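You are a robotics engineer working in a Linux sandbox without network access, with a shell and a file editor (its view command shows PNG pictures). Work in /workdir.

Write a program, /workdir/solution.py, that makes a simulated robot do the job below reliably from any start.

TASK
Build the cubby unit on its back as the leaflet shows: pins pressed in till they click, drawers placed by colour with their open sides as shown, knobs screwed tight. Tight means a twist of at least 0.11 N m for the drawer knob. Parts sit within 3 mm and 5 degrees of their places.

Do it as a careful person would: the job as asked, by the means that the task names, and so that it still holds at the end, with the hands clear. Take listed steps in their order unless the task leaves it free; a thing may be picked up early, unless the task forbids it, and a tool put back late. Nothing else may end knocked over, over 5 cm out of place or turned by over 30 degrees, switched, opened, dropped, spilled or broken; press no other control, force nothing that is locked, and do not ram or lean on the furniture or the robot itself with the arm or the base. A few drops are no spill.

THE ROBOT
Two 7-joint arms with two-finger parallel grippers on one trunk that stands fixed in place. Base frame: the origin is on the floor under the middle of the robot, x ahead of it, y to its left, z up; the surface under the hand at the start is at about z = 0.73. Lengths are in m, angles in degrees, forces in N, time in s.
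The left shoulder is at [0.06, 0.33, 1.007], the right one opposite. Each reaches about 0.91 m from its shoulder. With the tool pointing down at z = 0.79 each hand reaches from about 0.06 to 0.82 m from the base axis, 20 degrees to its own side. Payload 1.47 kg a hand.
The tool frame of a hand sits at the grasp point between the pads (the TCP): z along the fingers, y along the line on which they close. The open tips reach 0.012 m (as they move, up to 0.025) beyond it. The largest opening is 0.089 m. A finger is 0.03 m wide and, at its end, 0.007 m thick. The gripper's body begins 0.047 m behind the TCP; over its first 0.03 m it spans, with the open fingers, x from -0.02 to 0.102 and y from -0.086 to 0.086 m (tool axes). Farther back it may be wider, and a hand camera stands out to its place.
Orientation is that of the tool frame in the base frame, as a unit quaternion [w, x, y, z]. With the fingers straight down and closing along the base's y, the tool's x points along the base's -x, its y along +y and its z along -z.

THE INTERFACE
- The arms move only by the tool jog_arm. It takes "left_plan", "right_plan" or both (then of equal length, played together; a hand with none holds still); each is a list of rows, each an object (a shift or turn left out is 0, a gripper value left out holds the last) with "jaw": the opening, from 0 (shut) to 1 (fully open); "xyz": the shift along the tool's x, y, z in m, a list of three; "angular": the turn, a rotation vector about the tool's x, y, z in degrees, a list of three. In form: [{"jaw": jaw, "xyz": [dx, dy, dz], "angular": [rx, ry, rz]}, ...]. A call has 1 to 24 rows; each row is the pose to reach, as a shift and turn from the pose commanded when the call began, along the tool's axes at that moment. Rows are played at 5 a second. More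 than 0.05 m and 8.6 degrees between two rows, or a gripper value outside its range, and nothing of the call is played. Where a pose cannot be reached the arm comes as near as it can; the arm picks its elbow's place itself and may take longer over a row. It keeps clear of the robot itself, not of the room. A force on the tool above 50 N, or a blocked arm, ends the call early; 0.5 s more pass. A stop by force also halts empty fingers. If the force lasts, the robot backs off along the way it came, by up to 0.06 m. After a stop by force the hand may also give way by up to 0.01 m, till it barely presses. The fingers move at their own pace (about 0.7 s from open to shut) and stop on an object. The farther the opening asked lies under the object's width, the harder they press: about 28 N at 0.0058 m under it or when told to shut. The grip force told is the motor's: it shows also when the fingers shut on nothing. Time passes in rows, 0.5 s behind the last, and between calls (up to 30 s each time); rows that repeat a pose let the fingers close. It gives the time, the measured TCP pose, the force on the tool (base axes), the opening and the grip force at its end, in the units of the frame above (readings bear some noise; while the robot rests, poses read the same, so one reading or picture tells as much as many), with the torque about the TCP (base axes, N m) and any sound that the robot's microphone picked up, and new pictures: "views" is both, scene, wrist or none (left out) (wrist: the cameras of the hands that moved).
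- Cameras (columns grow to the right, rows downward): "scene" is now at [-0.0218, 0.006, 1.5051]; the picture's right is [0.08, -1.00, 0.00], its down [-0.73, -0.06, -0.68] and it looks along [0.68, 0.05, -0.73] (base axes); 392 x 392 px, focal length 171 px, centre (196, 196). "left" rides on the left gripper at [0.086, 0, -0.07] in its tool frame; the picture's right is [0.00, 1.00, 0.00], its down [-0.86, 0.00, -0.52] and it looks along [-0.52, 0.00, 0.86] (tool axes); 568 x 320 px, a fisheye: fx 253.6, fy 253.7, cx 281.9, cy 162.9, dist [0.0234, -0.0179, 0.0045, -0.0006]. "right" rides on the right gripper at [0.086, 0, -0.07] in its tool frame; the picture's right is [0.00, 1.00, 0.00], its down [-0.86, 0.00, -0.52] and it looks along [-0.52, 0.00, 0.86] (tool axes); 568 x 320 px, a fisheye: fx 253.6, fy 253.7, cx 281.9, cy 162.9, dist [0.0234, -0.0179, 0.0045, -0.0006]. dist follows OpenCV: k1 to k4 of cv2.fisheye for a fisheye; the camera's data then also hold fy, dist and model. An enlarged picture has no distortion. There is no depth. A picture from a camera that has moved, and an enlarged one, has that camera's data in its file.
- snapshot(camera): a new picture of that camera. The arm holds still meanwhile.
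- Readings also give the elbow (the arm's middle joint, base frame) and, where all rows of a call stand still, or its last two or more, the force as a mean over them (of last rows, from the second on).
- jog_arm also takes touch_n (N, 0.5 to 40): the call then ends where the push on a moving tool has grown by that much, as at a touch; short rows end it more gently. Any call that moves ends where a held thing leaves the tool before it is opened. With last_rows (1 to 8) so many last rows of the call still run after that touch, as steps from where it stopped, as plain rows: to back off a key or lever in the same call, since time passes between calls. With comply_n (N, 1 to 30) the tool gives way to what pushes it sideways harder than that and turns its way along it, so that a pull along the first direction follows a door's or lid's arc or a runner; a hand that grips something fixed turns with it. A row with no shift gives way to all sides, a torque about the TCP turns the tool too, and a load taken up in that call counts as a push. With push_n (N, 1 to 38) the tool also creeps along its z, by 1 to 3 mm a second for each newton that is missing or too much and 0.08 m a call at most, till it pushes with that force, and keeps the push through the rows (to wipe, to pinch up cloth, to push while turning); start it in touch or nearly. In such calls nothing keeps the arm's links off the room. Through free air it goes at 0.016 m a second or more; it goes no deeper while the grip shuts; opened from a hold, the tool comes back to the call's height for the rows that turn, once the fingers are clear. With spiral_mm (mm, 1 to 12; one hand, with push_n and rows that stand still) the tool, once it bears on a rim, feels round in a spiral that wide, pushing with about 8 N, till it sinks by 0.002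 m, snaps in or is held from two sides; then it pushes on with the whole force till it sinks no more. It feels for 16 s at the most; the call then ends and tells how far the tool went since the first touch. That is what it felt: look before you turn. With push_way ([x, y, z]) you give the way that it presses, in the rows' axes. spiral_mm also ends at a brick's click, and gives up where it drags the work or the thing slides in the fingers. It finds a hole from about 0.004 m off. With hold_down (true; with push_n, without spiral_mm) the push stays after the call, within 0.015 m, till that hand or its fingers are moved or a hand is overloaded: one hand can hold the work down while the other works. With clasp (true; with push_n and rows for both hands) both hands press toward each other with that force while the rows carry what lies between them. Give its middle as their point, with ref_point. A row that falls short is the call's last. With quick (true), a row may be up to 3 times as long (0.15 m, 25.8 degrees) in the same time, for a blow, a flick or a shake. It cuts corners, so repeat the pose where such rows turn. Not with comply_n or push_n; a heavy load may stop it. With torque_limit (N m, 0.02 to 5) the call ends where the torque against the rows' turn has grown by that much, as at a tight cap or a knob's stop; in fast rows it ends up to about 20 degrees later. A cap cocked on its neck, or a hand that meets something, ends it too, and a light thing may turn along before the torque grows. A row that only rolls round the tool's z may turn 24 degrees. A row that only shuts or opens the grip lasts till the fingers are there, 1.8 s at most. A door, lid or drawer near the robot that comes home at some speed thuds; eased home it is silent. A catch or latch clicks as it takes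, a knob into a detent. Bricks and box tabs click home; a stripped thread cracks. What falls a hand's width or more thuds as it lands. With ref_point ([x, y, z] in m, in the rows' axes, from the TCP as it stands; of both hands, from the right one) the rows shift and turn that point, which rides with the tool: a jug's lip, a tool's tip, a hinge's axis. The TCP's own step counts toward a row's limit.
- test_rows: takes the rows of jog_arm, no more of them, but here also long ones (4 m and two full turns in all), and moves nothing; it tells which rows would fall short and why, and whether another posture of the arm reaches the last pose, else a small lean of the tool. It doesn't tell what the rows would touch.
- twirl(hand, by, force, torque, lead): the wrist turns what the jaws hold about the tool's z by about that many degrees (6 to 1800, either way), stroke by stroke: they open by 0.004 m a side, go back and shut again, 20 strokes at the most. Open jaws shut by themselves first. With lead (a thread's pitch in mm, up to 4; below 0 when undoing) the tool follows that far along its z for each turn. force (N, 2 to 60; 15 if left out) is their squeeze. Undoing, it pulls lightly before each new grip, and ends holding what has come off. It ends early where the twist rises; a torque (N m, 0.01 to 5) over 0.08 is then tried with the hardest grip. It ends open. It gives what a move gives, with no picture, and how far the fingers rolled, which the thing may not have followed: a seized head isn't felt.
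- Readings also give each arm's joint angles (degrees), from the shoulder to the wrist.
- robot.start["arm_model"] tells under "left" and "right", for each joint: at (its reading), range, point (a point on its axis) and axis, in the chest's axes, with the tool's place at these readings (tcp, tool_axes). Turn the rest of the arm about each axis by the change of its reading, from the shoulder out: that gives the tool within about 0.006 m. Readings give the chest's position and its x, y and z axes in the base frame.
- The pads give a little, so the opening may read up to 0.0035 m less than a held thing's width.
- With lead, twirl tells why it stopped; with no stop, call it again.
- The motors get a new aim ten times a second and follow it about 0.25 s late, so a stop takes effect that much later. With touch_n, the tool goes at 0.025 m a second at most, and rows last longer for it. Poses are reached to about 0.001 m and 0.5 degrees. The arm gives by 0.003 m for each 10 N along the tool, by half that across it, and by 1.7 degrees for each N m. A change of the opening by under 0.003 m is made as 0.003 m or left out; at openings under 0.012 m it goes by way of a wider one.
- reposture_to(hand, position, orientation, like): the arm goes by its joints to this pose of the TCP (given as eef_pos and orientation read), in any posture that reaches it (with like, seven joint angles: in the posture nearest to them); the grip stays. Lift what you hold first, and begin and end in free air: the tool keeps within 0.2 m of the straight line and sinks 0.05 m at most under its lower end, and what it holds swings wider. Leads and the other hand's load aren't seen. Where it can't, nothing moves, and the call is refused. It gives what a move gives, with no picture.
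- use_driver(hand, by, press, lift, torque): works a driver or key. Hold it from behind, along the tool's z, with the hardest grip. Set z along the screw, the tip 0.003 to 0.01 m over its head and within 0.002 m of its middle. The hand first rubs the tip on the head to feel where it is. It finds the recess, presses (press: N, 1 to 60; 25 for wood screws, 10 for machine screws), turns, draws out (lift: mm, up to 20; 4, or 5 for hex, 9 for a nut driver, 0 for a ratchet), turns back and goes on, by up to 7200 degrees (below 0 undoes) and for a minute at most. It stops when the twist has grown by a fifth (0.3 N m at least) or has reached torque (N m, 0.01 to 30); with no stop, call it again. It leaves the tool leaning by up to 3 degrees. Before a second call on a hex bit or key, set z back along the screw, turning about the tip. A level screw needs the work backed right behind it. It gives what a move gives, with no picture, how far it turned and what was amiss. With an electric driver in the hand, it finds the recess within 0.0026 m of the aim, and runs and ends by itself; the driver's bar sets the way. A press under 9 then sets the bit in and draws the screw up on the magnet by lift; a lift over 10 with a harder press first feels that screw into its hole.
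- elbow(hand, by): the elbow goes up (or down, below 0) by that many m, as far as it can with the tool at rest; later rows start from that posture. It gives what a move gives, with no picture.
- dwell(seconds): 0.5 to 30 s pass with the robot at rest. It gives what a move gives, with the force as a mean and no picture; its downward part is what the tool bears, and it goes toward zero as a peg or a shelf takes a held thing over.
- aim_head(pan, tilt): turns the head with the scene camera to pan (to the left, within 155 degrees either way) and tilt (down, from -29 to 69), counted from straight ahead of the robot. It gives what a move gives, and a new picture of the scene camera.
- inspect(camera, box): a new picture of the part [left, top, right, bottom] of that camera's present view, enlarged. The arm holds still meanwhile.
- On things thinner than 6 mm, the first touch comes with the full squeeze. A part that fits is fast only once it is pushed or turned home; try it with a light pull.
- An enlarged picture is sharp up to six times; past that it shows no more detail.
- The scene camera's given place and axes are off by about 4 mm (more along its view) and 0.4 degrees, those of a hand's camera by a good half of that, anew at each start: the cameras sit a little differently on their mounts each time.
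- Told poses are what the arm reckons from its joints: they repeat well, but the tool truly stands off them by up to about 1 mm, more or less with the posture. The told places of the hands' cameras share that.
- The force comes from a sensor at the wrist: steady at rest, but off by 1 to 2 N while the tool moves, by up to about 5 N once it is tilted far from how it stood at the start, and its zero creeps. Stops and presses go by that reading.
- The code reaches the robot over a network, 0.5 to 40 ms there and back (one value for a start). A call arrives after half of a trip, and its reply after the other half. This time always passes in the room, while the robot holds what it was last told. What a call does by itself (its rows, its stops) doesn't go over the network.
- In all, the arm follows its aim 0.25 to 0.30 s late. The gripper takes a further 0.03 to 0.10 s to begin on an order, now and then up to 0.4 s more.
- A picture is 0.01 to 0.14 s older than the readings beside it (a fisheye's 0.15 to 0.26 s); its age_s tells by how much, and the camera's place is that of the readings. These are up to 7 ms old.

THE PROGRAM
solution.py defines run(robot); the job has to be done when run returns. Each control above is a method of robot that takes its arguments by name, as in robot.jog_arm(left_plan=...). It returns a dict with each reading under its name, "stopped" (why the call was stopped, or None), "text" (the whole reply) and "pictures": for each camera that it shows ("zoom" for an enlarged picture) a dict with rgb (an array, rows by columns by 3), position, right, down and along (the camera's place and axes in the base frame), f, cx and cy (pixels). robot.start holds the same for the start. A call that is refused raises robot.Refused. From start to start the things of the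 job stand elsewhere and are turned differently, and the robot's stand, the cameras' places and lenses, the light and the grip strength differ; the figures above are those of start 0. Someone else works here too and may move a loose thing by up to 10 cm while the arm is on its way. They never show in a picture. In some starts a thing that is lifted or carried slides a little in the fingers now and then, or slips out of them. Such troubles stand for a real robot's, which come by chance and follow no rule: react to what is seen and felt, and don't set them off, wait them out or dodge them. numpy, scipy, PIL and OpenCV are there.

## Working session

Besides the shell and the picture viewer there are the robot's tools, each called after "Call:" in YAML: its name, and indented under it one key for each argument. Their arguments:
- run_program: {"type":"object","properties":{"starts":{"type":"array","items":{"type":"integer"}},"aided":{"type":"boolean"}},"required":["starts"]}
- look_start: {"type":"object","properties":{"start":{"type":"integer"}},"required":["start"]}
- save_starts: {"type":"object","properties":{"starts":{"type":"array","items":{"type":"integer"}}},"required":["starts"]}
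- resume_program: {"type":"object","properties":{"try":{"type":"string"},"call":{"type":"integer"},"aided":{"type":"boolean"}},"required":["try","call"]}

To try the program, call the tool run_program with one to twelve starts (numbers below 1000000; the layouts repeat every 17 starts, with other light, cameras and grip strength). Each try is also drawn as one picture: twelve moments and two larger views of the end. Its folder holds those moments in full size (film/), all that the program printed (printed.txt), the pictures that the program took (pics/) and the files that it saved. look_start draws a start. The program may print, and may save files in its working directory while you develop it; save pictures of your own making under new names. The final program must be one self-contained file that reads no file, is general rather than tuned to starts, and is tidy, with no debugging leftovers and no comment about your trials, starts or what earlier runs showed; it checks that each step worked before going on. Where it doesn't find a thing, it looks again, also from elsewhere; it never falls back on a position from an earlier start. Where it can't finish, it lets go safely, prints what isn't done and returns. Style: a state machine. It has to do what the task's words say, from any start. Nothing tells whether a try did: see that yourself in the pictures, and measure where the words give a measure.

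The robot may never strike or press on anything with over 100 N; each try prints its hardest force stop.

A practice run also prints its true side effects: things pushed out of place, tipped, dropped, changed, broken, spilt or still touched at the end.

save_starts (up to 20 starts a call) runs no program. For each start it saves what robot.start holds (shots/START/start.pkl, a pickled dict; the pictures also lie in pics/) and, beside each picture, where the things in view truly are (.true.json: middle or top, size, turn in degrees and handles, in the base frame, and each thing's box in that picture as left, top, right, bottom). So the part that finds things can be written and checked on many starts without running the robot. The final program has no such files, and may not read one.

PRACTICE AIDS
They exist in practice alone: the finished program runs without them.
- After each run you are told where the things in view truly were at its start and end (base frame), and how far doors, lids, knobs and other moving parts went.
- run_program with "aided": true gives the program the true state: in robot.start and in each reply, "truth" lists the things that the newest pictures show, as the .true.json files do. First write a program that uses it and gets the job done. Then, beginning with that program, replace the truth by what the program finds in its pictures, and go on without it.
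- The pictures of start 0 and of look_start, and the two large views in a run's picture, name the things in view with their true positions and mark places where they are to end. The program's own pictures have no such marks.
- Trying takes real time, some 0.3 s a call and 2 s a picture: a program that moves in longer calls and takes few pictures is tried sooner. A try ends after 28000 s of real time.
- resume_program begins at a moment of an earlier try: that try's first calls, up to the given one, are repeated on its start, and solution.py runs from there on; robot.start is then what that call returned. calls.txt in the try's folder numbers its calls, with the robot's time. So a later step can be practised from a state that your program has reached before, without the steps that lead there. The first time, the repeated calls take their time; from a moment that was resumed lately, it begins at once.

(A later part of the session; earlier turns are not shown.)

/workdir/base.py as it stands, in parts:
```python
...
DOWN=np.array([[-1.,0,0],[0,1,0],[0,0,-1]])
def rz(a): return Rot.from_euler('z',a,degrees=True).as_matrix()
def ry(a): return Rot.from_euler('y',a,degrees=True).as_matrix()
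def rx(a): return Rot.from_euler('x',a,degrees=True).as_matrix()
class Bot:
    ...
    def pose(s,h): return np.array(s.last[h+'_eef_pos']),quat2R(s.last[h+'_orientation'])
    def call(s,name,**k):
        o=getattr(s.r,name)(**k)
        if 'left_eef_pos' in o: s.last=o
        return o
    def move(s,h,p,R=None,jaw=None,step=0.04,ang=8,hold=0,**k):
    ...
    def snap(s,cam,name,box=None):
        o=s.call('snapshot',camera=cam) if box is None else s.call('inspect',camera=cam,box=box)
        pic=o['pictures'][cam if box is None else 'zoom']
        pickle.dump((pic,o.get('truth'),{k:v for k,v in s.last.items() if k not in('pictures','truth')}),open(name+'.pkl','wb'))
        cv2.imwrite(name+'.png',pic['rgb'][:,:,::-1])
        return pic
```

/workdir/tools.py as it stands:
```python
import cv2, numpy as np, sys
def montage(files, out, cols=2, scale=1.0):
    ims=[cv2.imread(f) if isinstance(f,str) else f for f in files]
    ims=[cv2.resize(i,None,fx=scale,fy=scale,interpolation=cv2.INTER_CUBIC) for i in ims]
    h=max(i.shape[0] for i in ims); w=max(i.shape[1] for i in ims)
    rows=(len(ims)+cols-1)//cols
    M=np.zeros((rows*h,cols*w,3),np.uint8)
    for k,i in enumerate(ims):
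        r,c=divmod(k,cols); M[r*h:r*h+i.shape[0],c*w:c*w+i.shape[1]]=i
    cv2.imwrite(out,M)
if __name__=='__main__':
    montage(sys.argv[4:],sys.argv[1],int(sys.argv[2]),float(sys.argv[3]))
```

View /workdir/tmp/a.png

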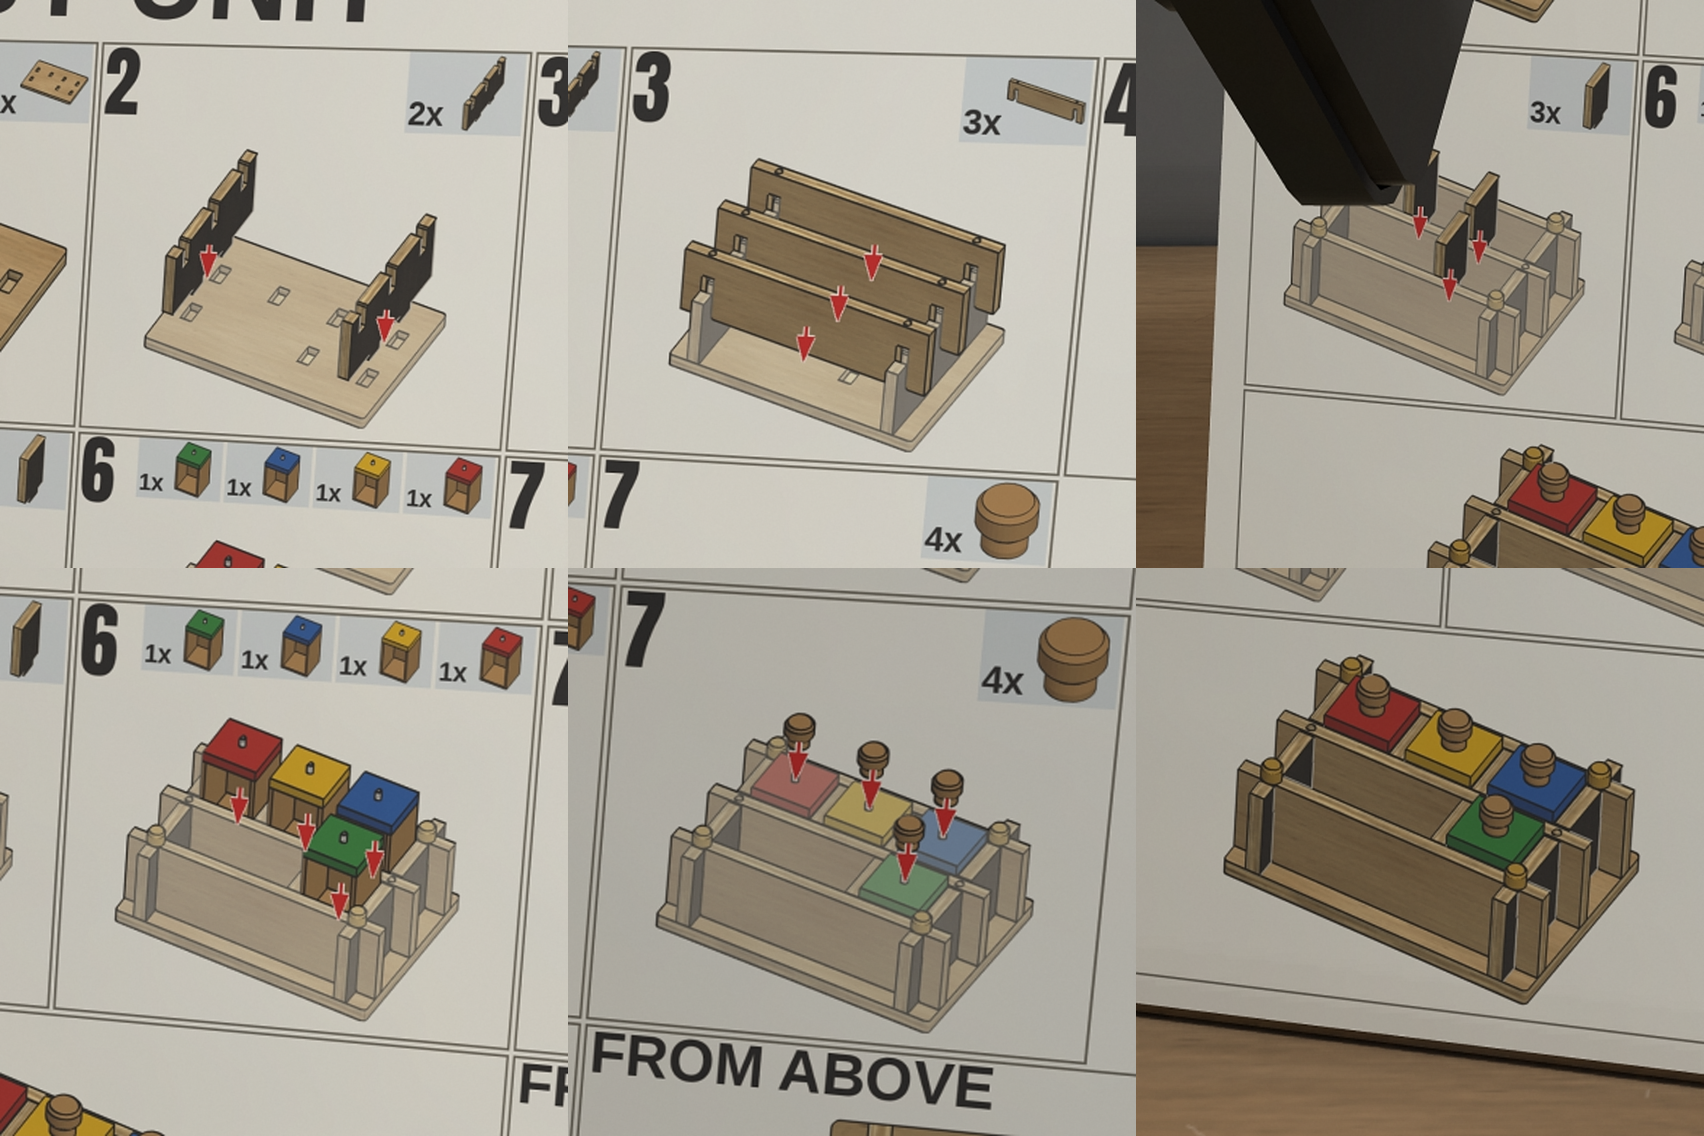

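View /workdir/tmp/b.png

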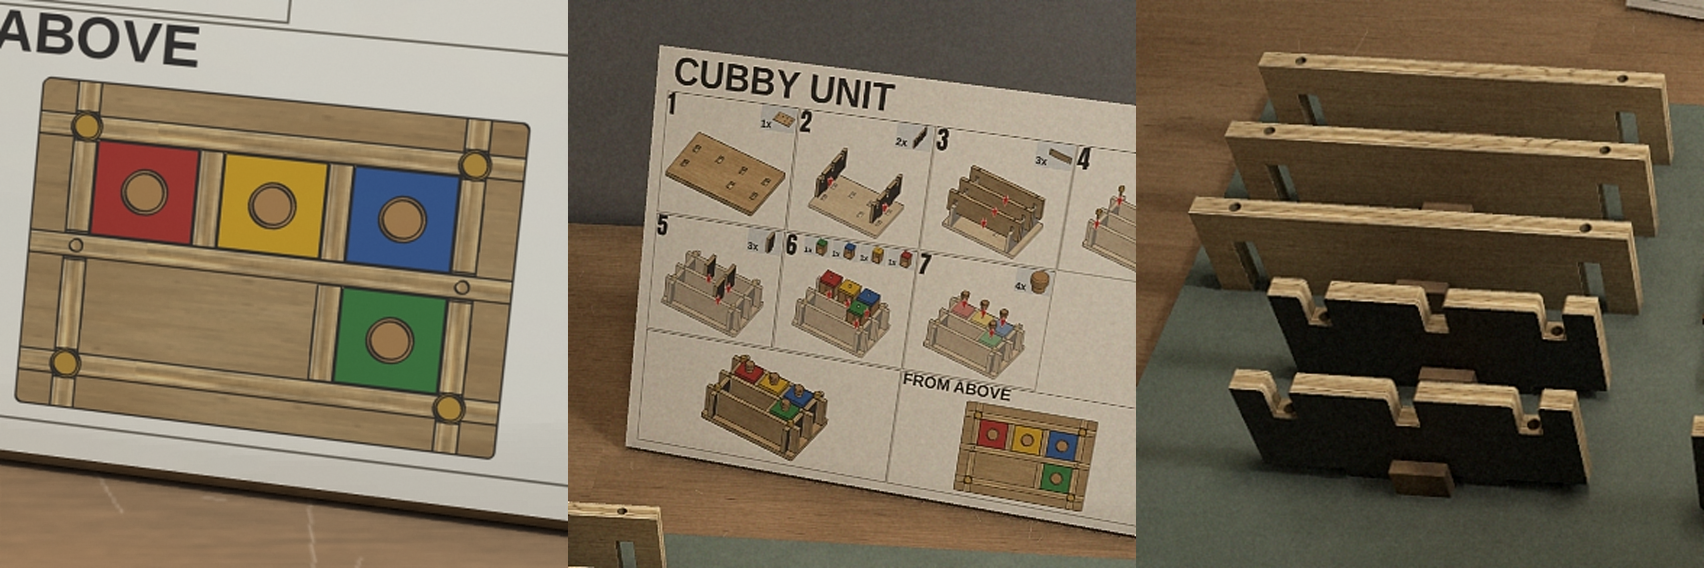

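```bash
cd /workdir; cat > ex.py <<'E'
import time
def run(robot):
    b=Bot(robot)
    t=time.time()
    o=b.move('right',[0.40,-0.35,1.05],DOWN)
    print('move',time.time()-t); t=time.time()
    k=0
    for yaw,tilt,h in [(0,20,0.26),(90,20,0.26),(180,20,0.26),(0,-5,0.24),(135,0,0.24)]:
        R=rz(yaw)@ry(tilt)@DOWN
        along=R@np.array([-0.52,0,0.86])
        look=R@ry(12)@np.array([-0.52,0,0.86])
        cam=np.array([0.58,0,0.754])-look/abs(look[2])*h
        p=cam-R@np.array([0.086,0,-0.07])
        o=b.move('left',p,R,hold=3)
        print(p,o['left_eef_pos'],o['left_joint angles'],time.time()-t); t=time.time()
        b.snap('left','bp%d'%k,[284-140,0,284+140,280]); k+=1
        print('snap',time.time()-t); t=time.time()
    o=b.move('left',[0.35,0.3,1.0],DOWN)
    print(robot.test_rows(left_plan=[dict(xyz=[0,0,0],angular=[0,0,90]),dict(xyz=[-0.6,0,0],angular=[0,0,90])]))
    # tip length against opening
    o=b.move('left',[0.36,0.1,0.9],DOWN)
    o=b.move('left',[0.36,0.1,0.79],DOWN)
    for jaw in [1,0.8,0.6,0.45,0.3,0.15,0.0]:
        o=b.move('left',[0.36,0.1,0.775],DOWN,jaw=jaw,hold=5)
        b.snap('left','fj%03d'%(jaw*100))
        o=b.move('left',[0.36,0.1,0.745],DOWN,step=0.002,touch_n=3)
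        o2=b.call('dwell',seconds=0.5)
        print(jaw,o['left_grip_width'],o['left_eef_pos'],o['left_contact_force'],o2['left_eef_pos'],o2['left_contact_force'],time.time()-t); t=time.time()
    print(o['text']); print(o.keys())
    o=b.move('left',[0.36,0.1,0.9],DOWN)
E
cat base.py ex.py > solution.py
```

```text
(no output)
```

Call:
run_program:
  starts: [0]
  aided: true

```text
start 0: the program ran to its end; ended at 64 s after 45 calls; force stops 0; side effects: none; picture: runs/005_start0/film.png
truly, at the start (base frame, m): side panel middle [0.44, 0.27, 0.781], turned 0.0 degrees; side panel middle [0.5, 0.27, 0.781], turned 0.0 degrees; shelf board middle [0.56, 0.3, 0.777], turned -90.0 degrees; shelf board middle [0.62, 0.3, 0.777], turned -90.0 degrees; shelf board middle [0.68, 0.3, 0.777], turned -90.0 degrees; divider middle [0.43, 0.095, 0.781], turned 0.0 degrees; divider middle [0.43, 0.0, 0.781], turned 0.0 degrees; divider middle [0.43, -0.095, 0.781], turned 0.0 degrees; small red drawer middle [0.805, -0.258, 0.756], turned 91.0 degrees; small yellow drawer middle [0.58, -0.305, 0.786], turned -95.0 degrees; small blue drawer middle [0.627, -0.192, 0.786], turned 92.0 degrees; small green drawer middle [0.553, -0.22, 0.786], turned -68.0 degrees; drawer knob middle [0.495, -0.195, 0.753], turned -90.0 degrees; locking pin middle [0.443, -0.156, 0.766], turned -131.0 degrees; drawer knob middle [0.495, -0.251, 0.753], turned -90.0 degrees; locking pin middle [0.399, -0.24, 0.766], turned -117.0 degrees
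truly, at the end (base frame, m): side panel middle [0.44, 0.27, 0.781], turned 0.0 degrees; side panel middle [0.5, 0.27, 0.781], turned 0.0 degrees; shelf board middle [0.56, 0.3, 0.777], turned -90.0 degrees; shelf board middle [0.62, 0.3, 0.777], turned -90.0 degrees; shelf board middle [0.68, 0.3, 0.777], turned -90.0 degrees; divider middle [0.43, 0.095, 0.781], turned 0.0 degrees; divider middle [0.43, 0.0, 0.781], turned 0.0 degrees; divider middle [0.43, -0.095, 0.781], turned 0.0 degrees; small red drawer middle [0.805, -0.258, 0.756], turned 91.0 degrees; small yellow drawer middle [0.58, -0.305, 0.786], turned -95.0 degrees; small blue drawer middle [0.627, -0.192, 0.786], turned 92.0 degrees; small green drawer middle [0.553, -0.22, 0.786], turned -68.0 degrees; drawer knob middle [0.495, -0.195, 0.753], turned -90.0 degrees; locking pin middle [0.443, -0.156, 0.766], turned -131.0 degrees; drawer knob middle [0.495, -0.251, 0.753], turned -90.0 degrees; locking pin middle [0.399, -0.24, 0.766], turned -117.0 degrees
 as was asked; the commanded pose now lies on the row's line, as far along as the tool got
0.45 0.04 [0.3603, 0.1007, 0.7662] [0.0, 0.1, 0.4] [0.3602, 0.1005, 0.7662] [0.0, 0.3, 0.6] 4.919003486633301
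stopped stopped in row 6 (left hand): the force on the tool changed by as much as was asked; the commanded pose now lies on the row's line, as far along as the tool got
0.3 0.0268 [0.3598, 0.0999, 0.7674] [0.1, 0.2, 0.3] [0.3597, 0.0998, 0.7674] [0.2, 0.3, 0.2] 4.65749716758728
stopped stopped in row 6 (left hand): the force on the tool changed by as much as was asked; the commanded pose now lies on the row's line, as far along as the tool got
0.15 0.0137 [0.3601, 0.1001, 0.7675] [0.1, 0.2, 0.3] [0.3601, 0.1001, 0.7675] [-0.1, 0.3, 0.1] 4.4415364265441895
stopped stopped in row 7 (left hand): the force on the tool changed by as much as was asked; the commanded pose now lies on the row's line, as far along as the tool got
0.0 0.0 [0.3601, 0.0999, 0.7663] [-0.3, 0.0, 0.5] [0.3602, 0.1, 0.7663] [0.0, 0.1, 0.4] 5.0133936405181885
t: 61.7
left_eef_pos: [0.3601, 0.0999, 0.7663]
left_orientation: [0.002, 0.001, 1.0, 0.0]
left_contact_force: [-0.3, 0.0, 0.5]
left_moment: [-0.03, -0.03, 0.01]
left_grip_width: 0.0
left_grasp_force: 23.0
left_joint angles: [88.6, 10.9, -48.3, 147.8, 18.6, 25.9, -156.1]
left_elbow: [0.1011, 0.2409, 1.2879]
right_eef_pos: [0.3991, -0.3501, 1.0497]
right_orientation: [0.0, 0.0, 1.0, 0.0]
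right_contact_force: [-0.1, 0.0, 0.2]
right_moment: [0.01, -0.01, 0.01]
right_grip_width: 0.0888
right_grasp_force: 0.1
right_joint angles: [73.6, -54.4, -49.2, 125.9, -38.2, 95.1, -144.4]
right_elbow: [0.0371, -0.5509, 1.205]
left joints allow a turn about the tool's z of: [20.0, -360.0]
chest position: [-0.0, 0.0002, 1.007]
chest axes: [[1.0, 0.0, 0.0], [0.0, 1.0, 0.0], [0.0, 0.0, 1.0]]
head pan, tilt: [4.3, 47.2]
stopped in row 7 (left hand): the force on the tool changed by as much as was asked; the commanded pose now lies on the row's line, as far along as the tool got
dict_keys(['stopped', 'text', 't', 'left_eef_pos', 'left_orientation', 'left_contact_force', 'left_moment', 'left_grip_width', 'left_grasp_force', 'left_joint angles', 'left_elbow', 'right_eef_pos', 'right_orientation', 'right_contact_force', 'right_moment', 'right_grip_width', 'right_grasp_force', 'right_joint angles', 'right_elbow', "left joints allow a turn about the tool's z of", 'chest position', 'chest axes', 'head pan, tilt', 'stopped in row 7 (left hand)', 'truth', 'pictures'])
```

```bash
cd /workdir/runs/005_start0; head -28 printed.txt | cut -c1-900; python3 ../../tools.py ../../tmp/a.png 3 0.9 bp?.png fj015.png
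```

```text
move 0.716804027557373
[0.64068738 0.         0.91880778] [0.61, 0.0198, 0.9346] [30.2, 60.4, -14.7, 29.2, 19.7, 106.7, -155.9] 1.2417190074920654
snap 0.8618912696838379
[0.58       0.06068738 0.91880778] [0.5799, 0.0609, 0.9189] [49.5, 22.7, -32.4, 101.8, 37.0, 57.4, -90.0] 1.7288830280303955
snap 0.8160374164581299
[5.19312616e-01 7.43206109e-18 9.18807784e-01] [0.519, 0.0002, 0.9191] [96.4, 21.8, -61.3, 116.9, 11.0, 36.8, 31.4] 2.315500497817993
snap 0.6915590763092041
[0.5641182  0.         0.93176177] [0.5641, 0.0001, 0.9311] [50.8, 25.2, -20.3, 92.3, 6.9, 59.7, -150.6] 3.4209954738616943
snap 0.6635239124298096
[0.57815145 0.00184855 0.924     ] [0.5781, 0.0014, 0.9247] [62.5, 37.0, -42.1, 81.7, 25.1, 71.1, -27.2] 2.3464083671569824
snap 1.1252496242523193
{'stopped': None, 'text': 'left hand would fall short: row 2 (row 2: joint 2, 7 at its end (1 is at the shoulder); short by 0.597 m and 2.0 degrees; no clear posture reaches the last pose from here)', 'left hand would fall short': 'row 2 (row 2: joint 2, 7 at its end (1 is at the shoulder); short by 0.597 m and 2.0 degrees; no clear posture reaches the last pose from here)', 'truth': [{'name': 'side panel', 'centre': [0.44, 0.27, 0.781], 'size': [0.012, 0.176, 0.078], 'yaw': 0.0, 'tilt': 0, 'foot_top_z': [0.742, 0.82]}, {'name': 'side panel', 'centre': [0.5, 0.27, 0.781], 'size': [0.012, 0.176, 0.078], 'yaw': 0.0, 'tilt': 0, 'foot_top_z': [0.742, 0.82]}, {'name': 'shelf board', 'centre': [0.56, 0.3, 0.777], 'size': [0.25, 0.012, 0.07], 'yaw': -90.0, 'tilt': 0, 'foot_top_z': [0.742, 0.812]}, {'name': 'shelf board', 'centre': [0.62, 0.3, 0.777], 'size': [0.25, 0.012, 0.07], 'yaw': -90.0, '
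stopped stopped in row 12 (left hand): the force on the tool changed by as much as was asked; the commanded pose now lies on the row's line, as far along as the tool got
1 0.0888 [0.3604, 0.0994, 0.7544] [0.1, 0.0, 0.6] [0.3604, 0.0995, 0.7545] [0.1, -0.2, 0.6] 9.85011100769043
stopped stopped in row 9 (left hand): the force on the tool changed by as much as was asked; the commanded pose now lies on the row's line, as far along as the tool got
0.8 0.0708 [0.36, 0.1003, 0.7606] [0.2, 0.1, 0.8] [0.3599, 0.1003, 0.7606] [0.2, 0.3, 0.6] 5.796493291854858
stopped stopped in row 8 (left hand): the force on the tool changed by as much as was asked; the commanded pose now lies on the row's line, as far along as the tool got
0.6 0.0532 [0.3599, 0.0994, 0.7647] [0.2, 0.3, 0.4] [0.3599, 0.0994, 0.7647] [0.1, 0.2, 0.5] 5.037044048309326
stopped stopped in row 6 (left hand): the force on the tool changed by as much as was asked; the commanded pose now lies on the row's line, as far along as the tool got
0.45 0.04 [0.3603, 0.1007, 0.7662] [0.0, 0.1, 0.4] [0.3602, 0.1005, 0.7662] [0.0, 0.3, 0.6] 4.919003486633301
stopped stopped in row 6 (left hand): the force on the tool changed by as much as was asked; the commanded pose now lies on the row's line, as far along as the tool got
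0.3 0.0268 [0.3598, 0.0999, 0.7674] [0.1, 0.2, 0.3] [0.3597, 0.0998, 0.7674] [0.2, 0.3, 0.2] 4.65749716758728
stopped stopped in row 6 (left hand): the force on the tool changed by as much as was asked; the commanded pose now lies on the row's line, as far along as the tool got
0.15 0.0137 [0.3601, 0.1001, 0.7675] [0.1, 0.2, 0.3] [0.3601, 0.1001, 0.7675] [-0.1, 0.3, 0.1] 4.4415364265441895
stopped stopped in row 7 (left hand): the force on the tool changed by as much as was asked; the commanded pose now lies on the row's line, as far along as the tool got
0.0 0.0 [0.3601, 0.0999, 0.7663] [-0.3, 0.0, 0.5] [0.3602, 0.1, 0.7663] [0.0, 0.1, 0.4] 5.0133936405181885
t: 61.7
left_eef_pos: [0.3601, 0.0999, 0.7663]
```

View /workdir/tmp/a.png

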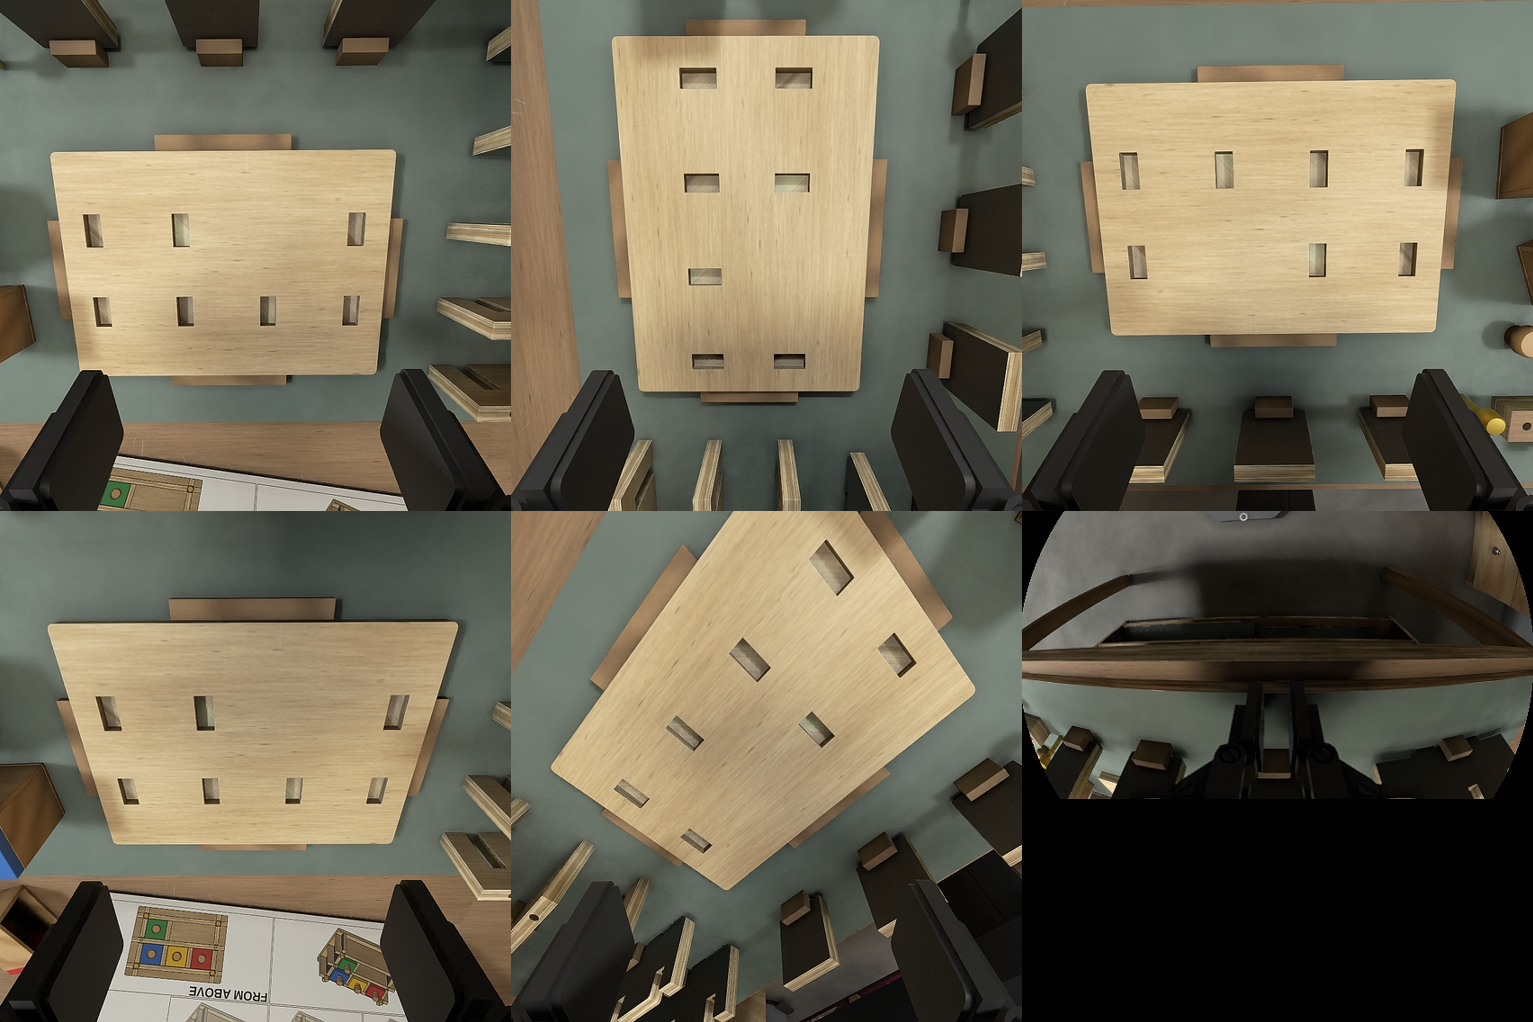

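```bash
cd /workdir; cat > vis0.py <<'E'
import numpy as np, cv2, pickle
from scipy.spatial.transform import Rotation as Rot
from scipy.optimize import least_squares
from scipy import ndimage
class View:
    def __init__(s,pic,mount=np.zeros(6)):
        s.rgb=pic['rgb']; s.img=s.rgb.astype(np.float32)
        s.A0=Rot.from_matrix(np.array([pic['right'],pic['down'],pic['along']]).T).as_matrix()
        s.p0=np.array(pic['position'],float)
        s.f=np.array([pic['f'],pic.get('fy',pic['f'])]); s.c=np.array([pic['cx'],pic['cy']])-0.5
        s.dist=pic.get('dist'); s.set(mount)
    def set(s,m):
        s.A=s.A0@Rot.from_rotvec(m[3:]).as_matrix(); s.p=s.p0+s.A0@m[:3]
    def project(s,P):
        c=(np.asarray(P)-s.p)@s.A
        if s.dist is None: return c[...,:2]/c[...,2:]*s.f+s.c
        r=np.hypot(c[...,0],c[...,1])+1e-12; t=np.arctan2(r,c[...,2]); k=s.dist
        td=t*(1+k[0]*t**2+k[1]*t**4+k[2]*t**6+k[3]*t**8)
        return c[...,:2]*(td/r)[...,None]*s.f+s.c
    def at(s,uv):
        uv=np.asarray(uv,np.float32); sh=uv.shape[:-1]; m=uv.reshape(-1,sh[-1],2)
        return cv2.remap(s.img,m[...,0],m[...,1],cv2.INTER_LINEAR).reshape(*sh,3)
    def plane(s,o,u,v,nu,nv,res):
        g=np.array(o)+np.arange(nv)[:,None,None]*res*np.array(v)+np.arange(nu)[None,:,None]*res*np.array(u)
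        return s.at(s.project(g))
def edges(v,P,T,r):
    a=v.project(P); t=v.project(P+T*1e-3)-a; t/=np.linalg.norm(t,axis=1,keepdims=True); n=np.c_[t[:,1],-t[:,0]]
    s=np.arange(-r,r+.01,.5)
    pr=sum(v.at(a[:,None]+n[:,None]*s[None,:,None]+t[:,None]*k) for k in(-2,-1,0,1,2))/5
    g=np.linalg.norm(ndimage.gaussian_filter1d(pr,1.5,axis=1,order=1,mode='nearest'),axis=2)
    i=np.clip(g.argmax(1),1,len(s)-2); k=np.arange(len(a))
    y0,y1,y2=g[k,i-1],g[k,i],g[k,i+1]
    d=s[i]+.5*np.clip((y0-y2)/(2*(y0-2*y1+y2)-1e-9),-1,1)
    h,w=v.img.shape[:2]
    ok=(y1>3)&(a[:,0]>r)&(a[:,1]>r)&(a[:,0]<w-r)&(a[:,1]<h-r)
    return a+n*d[:,None],n,ok
def load(f,m=np.zeros(6)):
    pic,tr,rd=pickle.load(open(f,'rb')); v=View(pic,m); v.truth=tr; v.rd=rd; return v
E
cat > m1.py <<'E'
from vis0 import *
vs=[load(f'runs/005_start0/bp{k}.pkl') for k in range(5)]
def rect(cx,cy,hx,hy,n,m=0.7):
    P=[];T=[]
    for s in(-1,1):
        for t in np.linspace(-m,m,n):
            P+=[[cx+s*hx,cy+t*hy,0],[cx+t*hx,cy+s*hy,0]]; T+=[[0,1,0],[1,0,0]]
    return np.array(P),np.array(T,float)
def model(x):
    cx,cy,cz,yaw,hx,hy,mx,y1,y2,ax,ay=x[6:]
    L=[rect(0,0,hx,hy,20,.9)]
    for sx,yy in[(1,y2),(1,y1),(1,-y1),(1,-y2),(-1,y2),(-1,-y1),(-1,-y2)]: L.append(rect(sx*mx,yy,ax,ay,4))
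    P=np.vstack([l[0] for l in L]);T=np.vstack([l[1] for l in L]); R=Rot.from_euler('z',yaw).as_matrix()
    return P@R.T+[cx,cy,cz],T@R.T
im=vs[2].plane([0.68,0.14,0.754],[0,-1,0],[-1,0,0],560,400,0.0005); cv2.imwrite('tmp/a.png',im[...,::-1])
x=np.r_[np.zeros(6),0.58,0,0.754,0,0.088,0.125,0.032,0.034,0.101,0.013,0.007]
for r in [10,8,5,3,2,2]:
    P,T=model(x); obs=[]
    for v in vs: v.set(x[:6]); obs.append(edges(v,P,T,r))
    def res(x):
        P,T=model(x); o=[]
        for v,(q,n,ok) in zip(vs,obs): v.set(x[:6]); o.append(((v.project(P)-q)*n).sum(1)[ok])
        return np.r_[np.concatenate(o),x[:3]/0.003,x[3:6]/0.005]
    s=least_squares(res,x,loss='cauchy',f_scale=0.5,x_scale=1e-3); x=s.x
    print(r,np.round(x*1000,2),np.median(abs(s.fun)))
for v,(q,n,ok) in zip(vs,obs):
    v.set(x[:6]); e=((v.project(model(x)[0])-q)*n).sum(1)[ok]; print(np.median(abs(e)))
E
python3 m1.py
```

```text
10 [-6.3000e-01  1.0000e-01 -4.6700e+00 -2.4700e+00  6.9000e+00 -2.0160e+01
  5.8306e+02  3.7000e-01  7.5548e+02  2.4170e+01  9.1760e+01  1.2592e+02
  3.2150e+01  3.3590e+01  1.0073e+02  1.4270e+01  6.3700e+00] 0.4644764026541075
8 [-1.5000e-01 -1.2900e+00  1.5000e-01 -3.8700e+00  2.5100e+00 -8.9000e+00
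  5.8506e+02  4.7000e-01  7.5516e+02  1.2390e+01  9.2020e+01  1.2368e+02
  3.1290e+01  3.2990e+01  9.8940e+01  1.6110e+01  6.2800e+00] 0.32843365079059533
5 [ 6.6000e-01 -1.9300e+00  3.9200e+00 -3.6500e+00 -1.9900e+00 -9.7000e-01
  5.8549e+02  5.3000e-01  7.5417e+02  4.1500e+00  9.0570e+01  1.2234e+02
  3.1270e+01  3.2620e+01  9.7850e+01  1.6540e+01  6.2300e+00] 0.20265408798930618
3 [ 6.0000e-01 -1.9700e+00  4.0400e+00 -3.6700e+00 -1.7100e+00 -1.2700e+00
  5.8548e+02  5.3000e-01  7.5412e+02  4.5300e+00  9.0540e+01  1.2231e+02
  3.1270e+01  3.2610e+01  9.7830e+01  1.6550e+01  6.2200e+00] 0.19093603897158928
2 [ 6.1000e-01 -1.9800e+00  4.1300e+00 -3.6400e+00 -1.7300e+00 -1.2500e+00
  5.8548e+02  5.3000e-01  7.5411e+02  4.5300e+00  9.0520e+01  1.2227e+02
  3.1260e+01  3.2590e+01  9.7800e+01  1.6550e+01  6.2200e+00] 0.19135977511191093
2 [ 6.0000e-01 -1.9800e+00  4.1200e+00 -3.6500e+00 -1.7300e+00 -1.2200e+00
  5.8548e+02  5.3000e-01  7.5411e+02  4.5100e+00  9.0520e+01  1.2227e+02
  3.1260e+01  3.2600e+01  9.7800e+01  1.6550e+01  6.2200e+00] 0.19124573650859047
0.2305898508565191
0.13933992598486297
0.1747532747854376
0.15331340213689063
0.29399624312641004[ WARN:0@0.455] global loadsave.cpp:1063 imwrite_ Unsupported depth image for selected encoder is fallbacked to CV_8U.
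```

View /workdir/tmp/a.png

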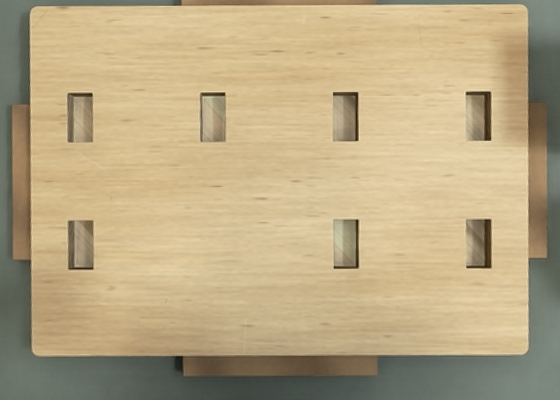

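```bash
cd /workdir; sed -i 's/x=np.r_\[np.zeros(6),0.58,0,0.754,0,0.088,0.125,0.032,0.034,0.101,0.013,0.007\]/x=np.r_[np.zeros(6),0.59,0,0.754,0,0.088,0.125,0.032,0.0333,0.1,0.0123,0.0063]; np.set_printoptions(suppress=True,linewidth=200)/; s/\[10,8,5,3,2,2\]/[6,4,3,2,2]/' m1.py; python3 m1.py 2>&1 | tail -9
cat > ex.py <<'E'
def look(b,h,target,yaw,tilt,dist,name,half,up=12):
    R=rz(yaw)@ry(tilt)@DOWN
    d=R@ry(up)@np.array([-0.52,0,0.86]); d/=np.linalg.norm(d)
    p=np.array(target)-d*dist-R@np.array([0.086,0,-0.07])
    o=b.move(h,p,R,hold=3)
    print(name,p.round(3),o[h+'_eef_pos'],o[h+'_joint angles'])
    y=163-253.6*np.radians(up)
    y=max(y,half)
    b.snap(h,name,[282-half,y-half,282+half,y+half])
def run(robot):
    b=Bot(robot)
    o=b.move('right',[0.40,-0.35,1.05],DOWN)
    look(b,'left',[0.44,0.27,0.78],0,-25,0.28,'side_f',100)
    look(b,'left',[0.47,0.27,0.82],0,10,0.2,'side_t',110)
    b.move('left',[0.5,0.27,1.0],rz(90)@DOWN)
    look(b,'left',[0.62,0.3,0.81],90,20,0.25,'shelf_t',130)
    look(b,'left',[0.43,0.0,0.78],0,-30,0.22,'div_f',50)
    b.move('left',[0.5,0.1,1.0],rz(90)@DOWN)
    # lift a side panel, a shelf and a divider and show them to the other hand
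    for nm,p,z in [('side',[0.44,0.27+0.03],0.82),('shelf',[0.56,0.3],0.812),('div',[0.43,0.095],0.82)]:
        b.move('left',[p[0],p[1],0.95],rz(90)@DOWN,jaw=0.45)
        b.move('left',[p[0],p[1],z+0.0],rz(90)@DOWN,hold=2)
        o=b.move('left',[p[0],p[1],z+0.0],rz(90)@DOWN,jaw=0,hold=4)
        print(nm,o['left_grip_width'],o['left_grasp_force'],o['left_contact_force'])
        b.move('left',[p[0],p[1],0.95],rz(90)@DOWN,hold=3)
        o=b.call('dwell',seconds=1); print(o['left_contact_force'],o['left_moment'])
        b.snap('left',nm+'_hand')
        b.move('left',[0.55,0.15,1.0],DOWN,hold=3)
        b.move('right',[0.55,-0.2,1.0],rz(-90)@DOWN)
        look(b,'right',[0.55,0.15,0.98],90-360*0,-55,0.3,nm+'_held',120) if False else None
        R=rz(0)@rx(70)@DOWN
        b.move('right',[0.60,-0.12,1.0],rx(85)@ry(25)@DOWN,hold=3)
        b.snap('right',nm+'_held',[282-130,10,282+130,270])
        b.move('right',[0.45,-0.3,1.0],DOWN)
        b.move('left',[p[0],p[1],0.95],rz(90)@DOWN,hold=2)
        b.move('left',[p[0],p[1],z+0.03],rz(90)@DOWN,hold=2)
        o=b.move('left',[p[0],p[1],z-0.002],rz(90)@DOWN,touch_n=5,step=0.004); print(o['left_eef_pos'])
        b.move('left',b.pose('left')[0],jaw=0.45,hold=3)
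        b.move('left',[p[0],p[1],0.95],rz(90)@DOWN)
    b.move('left',[0.4,0.35,1.0],DOWN)
    look(b,'right',[0.42,-0.25,0.76],0,-25,0.22,'pins',100)
    look(b,'right',[0.495,-0.22,0.755],0,-20,0.2,'knobs',60)
    look(b,'right',[0.58,-0.305,0.79],0,-20,0.24,'drawer',60)
    look(b,'right',[0.58,-0.305,0.82],0,15,0.2,'drawer_t',60)
E
cat base.py ex.py > solution.py
```

```text
4 [  0.47  -1.72   2.43  -3.92  -0.74  -3.37 590.02   0.55 754.12   6.89  86.62 123.09  31.51  32.8   98.45  12.21   6.26] 0.1990856662601218
3 [  0.48  -1.72   2.45  -3.94  -0.79  -3.33 590.02   0.55 754.13   6.84  86.61 123.07  31.5   32.8   98.44  12.2    6.26] 0.19719852424829332
2 [  0.46  -1.72   2.46  -3.93  -0.74  -3.32 590.02   0.55 754.12   6.85  86.6  123.07  31.5   32.79  98.43  12.2    6.26] 0.19619183305476776
2 [  0.47  -1.72   2.46  -3.93  -0.74  -3.32 590.02   0.55 754.12   6.85  86.61 123.07  31.5   32.8   98.44  12.2    6.26] 0.1962984068767041
0.3085455575449777
0.15385818742689222
0.15256094298051853
0.16470262933924026
0.38340213088701025
```

Call:
run_program:
  starts: [0]
  aided: true

```text
start 0: the program ran to its end; ended at 132 s after 68 calls; force stops 0; side effects: none; picture: runs/006_start0/film.png
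truly, at the start (base frame, m): side panel middle [0.44, 0.27, 0.781], turned 0.0 degrees; side panel middle [0.5, 0.27, 0.781], turned 0.0 degrees; shelf board middle [0.56, 0.3, 0.777], turned -90.0 degrees; shelf board middle [0.62, 0.3, 0.777], turned -90.0 degrees; shelf board middle [0.68, 0.3, 0.777], turned -90.0 degrees; divider middle [0.43, 0.095, 0.781], turned 0.0 degrees; divider middle [0.43, 0.0, 0.781], turned 0.0 degrees; divider middle [0.43, -0.095, 0.781], turned 0.0 degrees; small red drawer middle [0.805, -0.258, 0.756], turned 91.0 degrees; small yellow drawer middle [0.58, -0.305, 0.786], turned -95.0 degrees; small blue drawer middle [0.627, -0.192, 0.786], turned 92.0 degrees; small green drawer middle [0.553, -0.22, 0.786], turned -68.0 degrees; drawer knob middle [0.495, -0.195, 0.753], turned -90.0 degrees; locking pin middle [0.443, -0.156, 0.766], turned -131.0 degrees; drawer knob middle [0.495, -0.251, 0.753], turned -90.0 degrees; locking pin middle [0.399, -0.24, 0.766], turned -117.0 degrees
truly, at the end (base frame, m): side panel middle [0.44, 0.271, 0.781], turned 0.0 degrees; side panel middle [0.5, 0.27, 0.781], turned 0.0 degrees; shelf board middle [0.561, 0.3, 0.777], turned -90.0 degrees; shelf board middle [0.62, 0.3, 0.777], turned -90.0 degrees; shelf board middle [0.68, 0.3, 0.777], turned -90.0 degrees; divider middle [0.43, 0.095, 0.781], turned 0.0 degrees; divider middle [0.43, 0.0, 0.781], turned 0.0 degrees; divider middle [0.43, -0.095, 0.781], turned 0.0 degrees; small red drawer middle [0.805, -0.258, 0.756], turned 91.0 degrees; small yellow drawer middle [0.58, -0.305, 0.786], turned -95.0 degrees; small blue drawer middle [0.627, -0.192, 0.786], turned 92.0 degrees; small green drawer middle [0.553,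 -0.22, 0.786], turned -68.0 degrees; drawer knob middle [0.495, -0.195, 0.753], turned -90.0 degrees; locking pin middle [0.443, -0.156, 0.766], turned -131.0 degrees; drawer knob middle [0.495, -0.251, 0.753], turned -90.0 degrees; locking pin middle [0.399, -0.24, 0.766], turned -117.0 degrees
side_f [0.352 0.27  0.954] [0.3524, 0.2702, 0.9533] [32.0, -58.8, -17.5, 168.9, -31.6, 48.1, -143.3]
side_t [0.511 0.27  0.934] [0.5104, 0.27, 0.9336] [115.1, -47.3, -88.0, 109.7, -42.0, 86.0, -139.8]
shelf_t [0.62  0.361 0.965] [0.6204, 0.3604, 0.9657] [115.3, -44.2, -104.9, 92.1, -23.6, 73.4, -79.1]
div_f [0.373 0.    0.906] [0.3735, -0.0003, 0.9065] [111.9, -11.7, -56.5, 139.8, -55.8, 42.2, -83.9]
side 0.012 28.1 [-0.4, -0.1, 0.2]
[0.1, 0.0, -1.1] [0.02, 0.01, 0.0]
stopped stopped in row 9 (left hand): the force on the tool changed by as much as was asked; the commanded pose now lies on the row's line, as far along as the tool got
[0.4405, 0.3003, 0.8194]
shelf 0.012 28.1 [-0.6, 0.4, -0.2]
[0.3, 0.2, -1.4] [-0.03, 0.05, 0.0]
stopped stopped in row 8 (left hand): the force on the tool changed by as much as was asked; the commanded pose now lies on the row's line, as far along as the tool got
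[0.5605, 0.3004, 0.8118]
div 0.012 28.0 [-0.3, 0.1, 0.2]
[-0.2, 0.0, -0.4] [0.0, -0.03, 0.0]
stopped stopped in row 8 (left hand): the force on the tool changed by as much as was asked; the commanded pose now lies on the row's line, as far along as the tool got
[0.4305, 0.0946, 0.8196]
pins [ 0.374 -0.25   0.891] [0.3742, -0.2501, 0.8911] [-110.9, 63.0, 125.1, 166.8, -75.0, 59.4, -111.7]
knobs [ 0.473 -0.22   0.874] [0.474, -0.2199, 0.873] [-83.4, 46.1, 102.4, 144.7, -74.3, 52.4, -111.6]
drawer [ 0.533 -0.305  0.94 ] [0.5332, -0.3044, 0.9399] [-90.3, 51.5, 105.8, 133.1, -66.9, 60.4, -131.1]
drawer_t [ 0.63  -0.305  0.93 ] [0.6306, -0.3052, 0.9299] [-36.3, 57.0, 72.6, 69.2, -46.5, 101.1, -152.8]
```

```bash
cd /workdir/runs/006_start0; python3 ../../tools.py ../../tmp/a.png 4 0.8 side_f.png side_t.png shelf_t.png div_f.png side_held.png shelf_held.png div_held.png  pins.png knobs.png drawer.png drawer_t.png side_hand.png; cd /workdir; cat >> m1.py <<'E'
print('per view')
g=np.r_[np.zeros(6),0.59,0,0.754,0,0.088,0.125,0.032,0.0333,0.1,0.0123,0.0063]
for v in vs:
    m=np.zeros(8)
    def mod(m):
        h=g.copy(); h[15:17]+=m[6:8]; return model(h)
    for r in [6,4,3,2]:
        P,T=mod(m); v.set(m[:6]); q,n,ok=edges(v,P,T,r)
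        def res(m): v.set(m[:6]); return ((v.project(mod(m)[0])-q)*n).sum(1)[ok]
        s=least_squares(res,m,loss='cauchy',f_scale=0.5,x_scale=1e-3); m=s.x
    print((m*1000).round(2),np.median(abs(s.fun)), (v.A0@m[:3]*1000).round(2), (v.A0@m[3:6]*1000).round(2))
E
python3 m1.py 2>&1 | tail -6
```

```text
per view
[ 0.09 -2.03 -0.73 -6.37 -0.08  3.16  0.1   0.08] 0.05366424989825594 [-2.15  0.1   0.21] [ 0.68 -6.38 -3.07]
[ 0.6  -1.82 -1.56 -5.59 -2.44  3.24  0.09  0.08] 0.06454540689624944 [-0.59 -2.09  1.17] [ 5.58 -1.74 -3.67]
[ 0.6  -0.93 -1.59 -4.48 -1.27  3.43  0.1   0.08] 0.052525492720850206 [ 1.22 -0.61  1.38] [ 0.6   4.48 -3.61]
[-0.23 -1.85 -1.77 -6.6  -2.36  3.86  0.06  0.06] 0.061016943135512675 [-2.54 -0.23  0.34] [ 0.36 -6.62 -4.49]
[ 1.1  -1.04 -1.62 -4.06 -1.92  3.56  0.09  0.04] 0.05882837365009514 [ 0.44 -2.    0.85] [ 2.74  3.01 -4.04]
```

View /workdir/tmp/a.png

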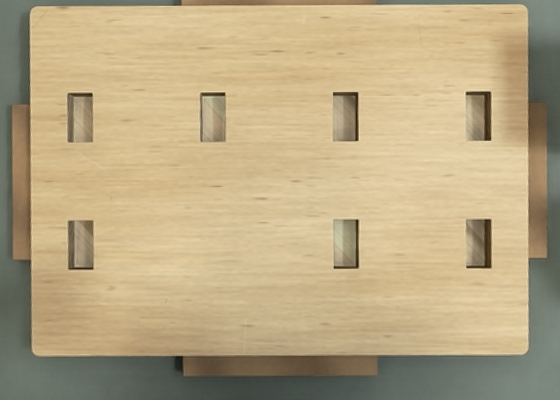

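```bash
cd /workdir/runs/006_start0; python3 ../../tools.py ../../tmp/b.png 4 0.8 side_f.png side_t.png shelf_t.png div_f.png side_held.png shelf_held.png div_held.png  pins.png knobs.png drawer.png drawer_t.png side_hand.png
```

```text
(no output)
```

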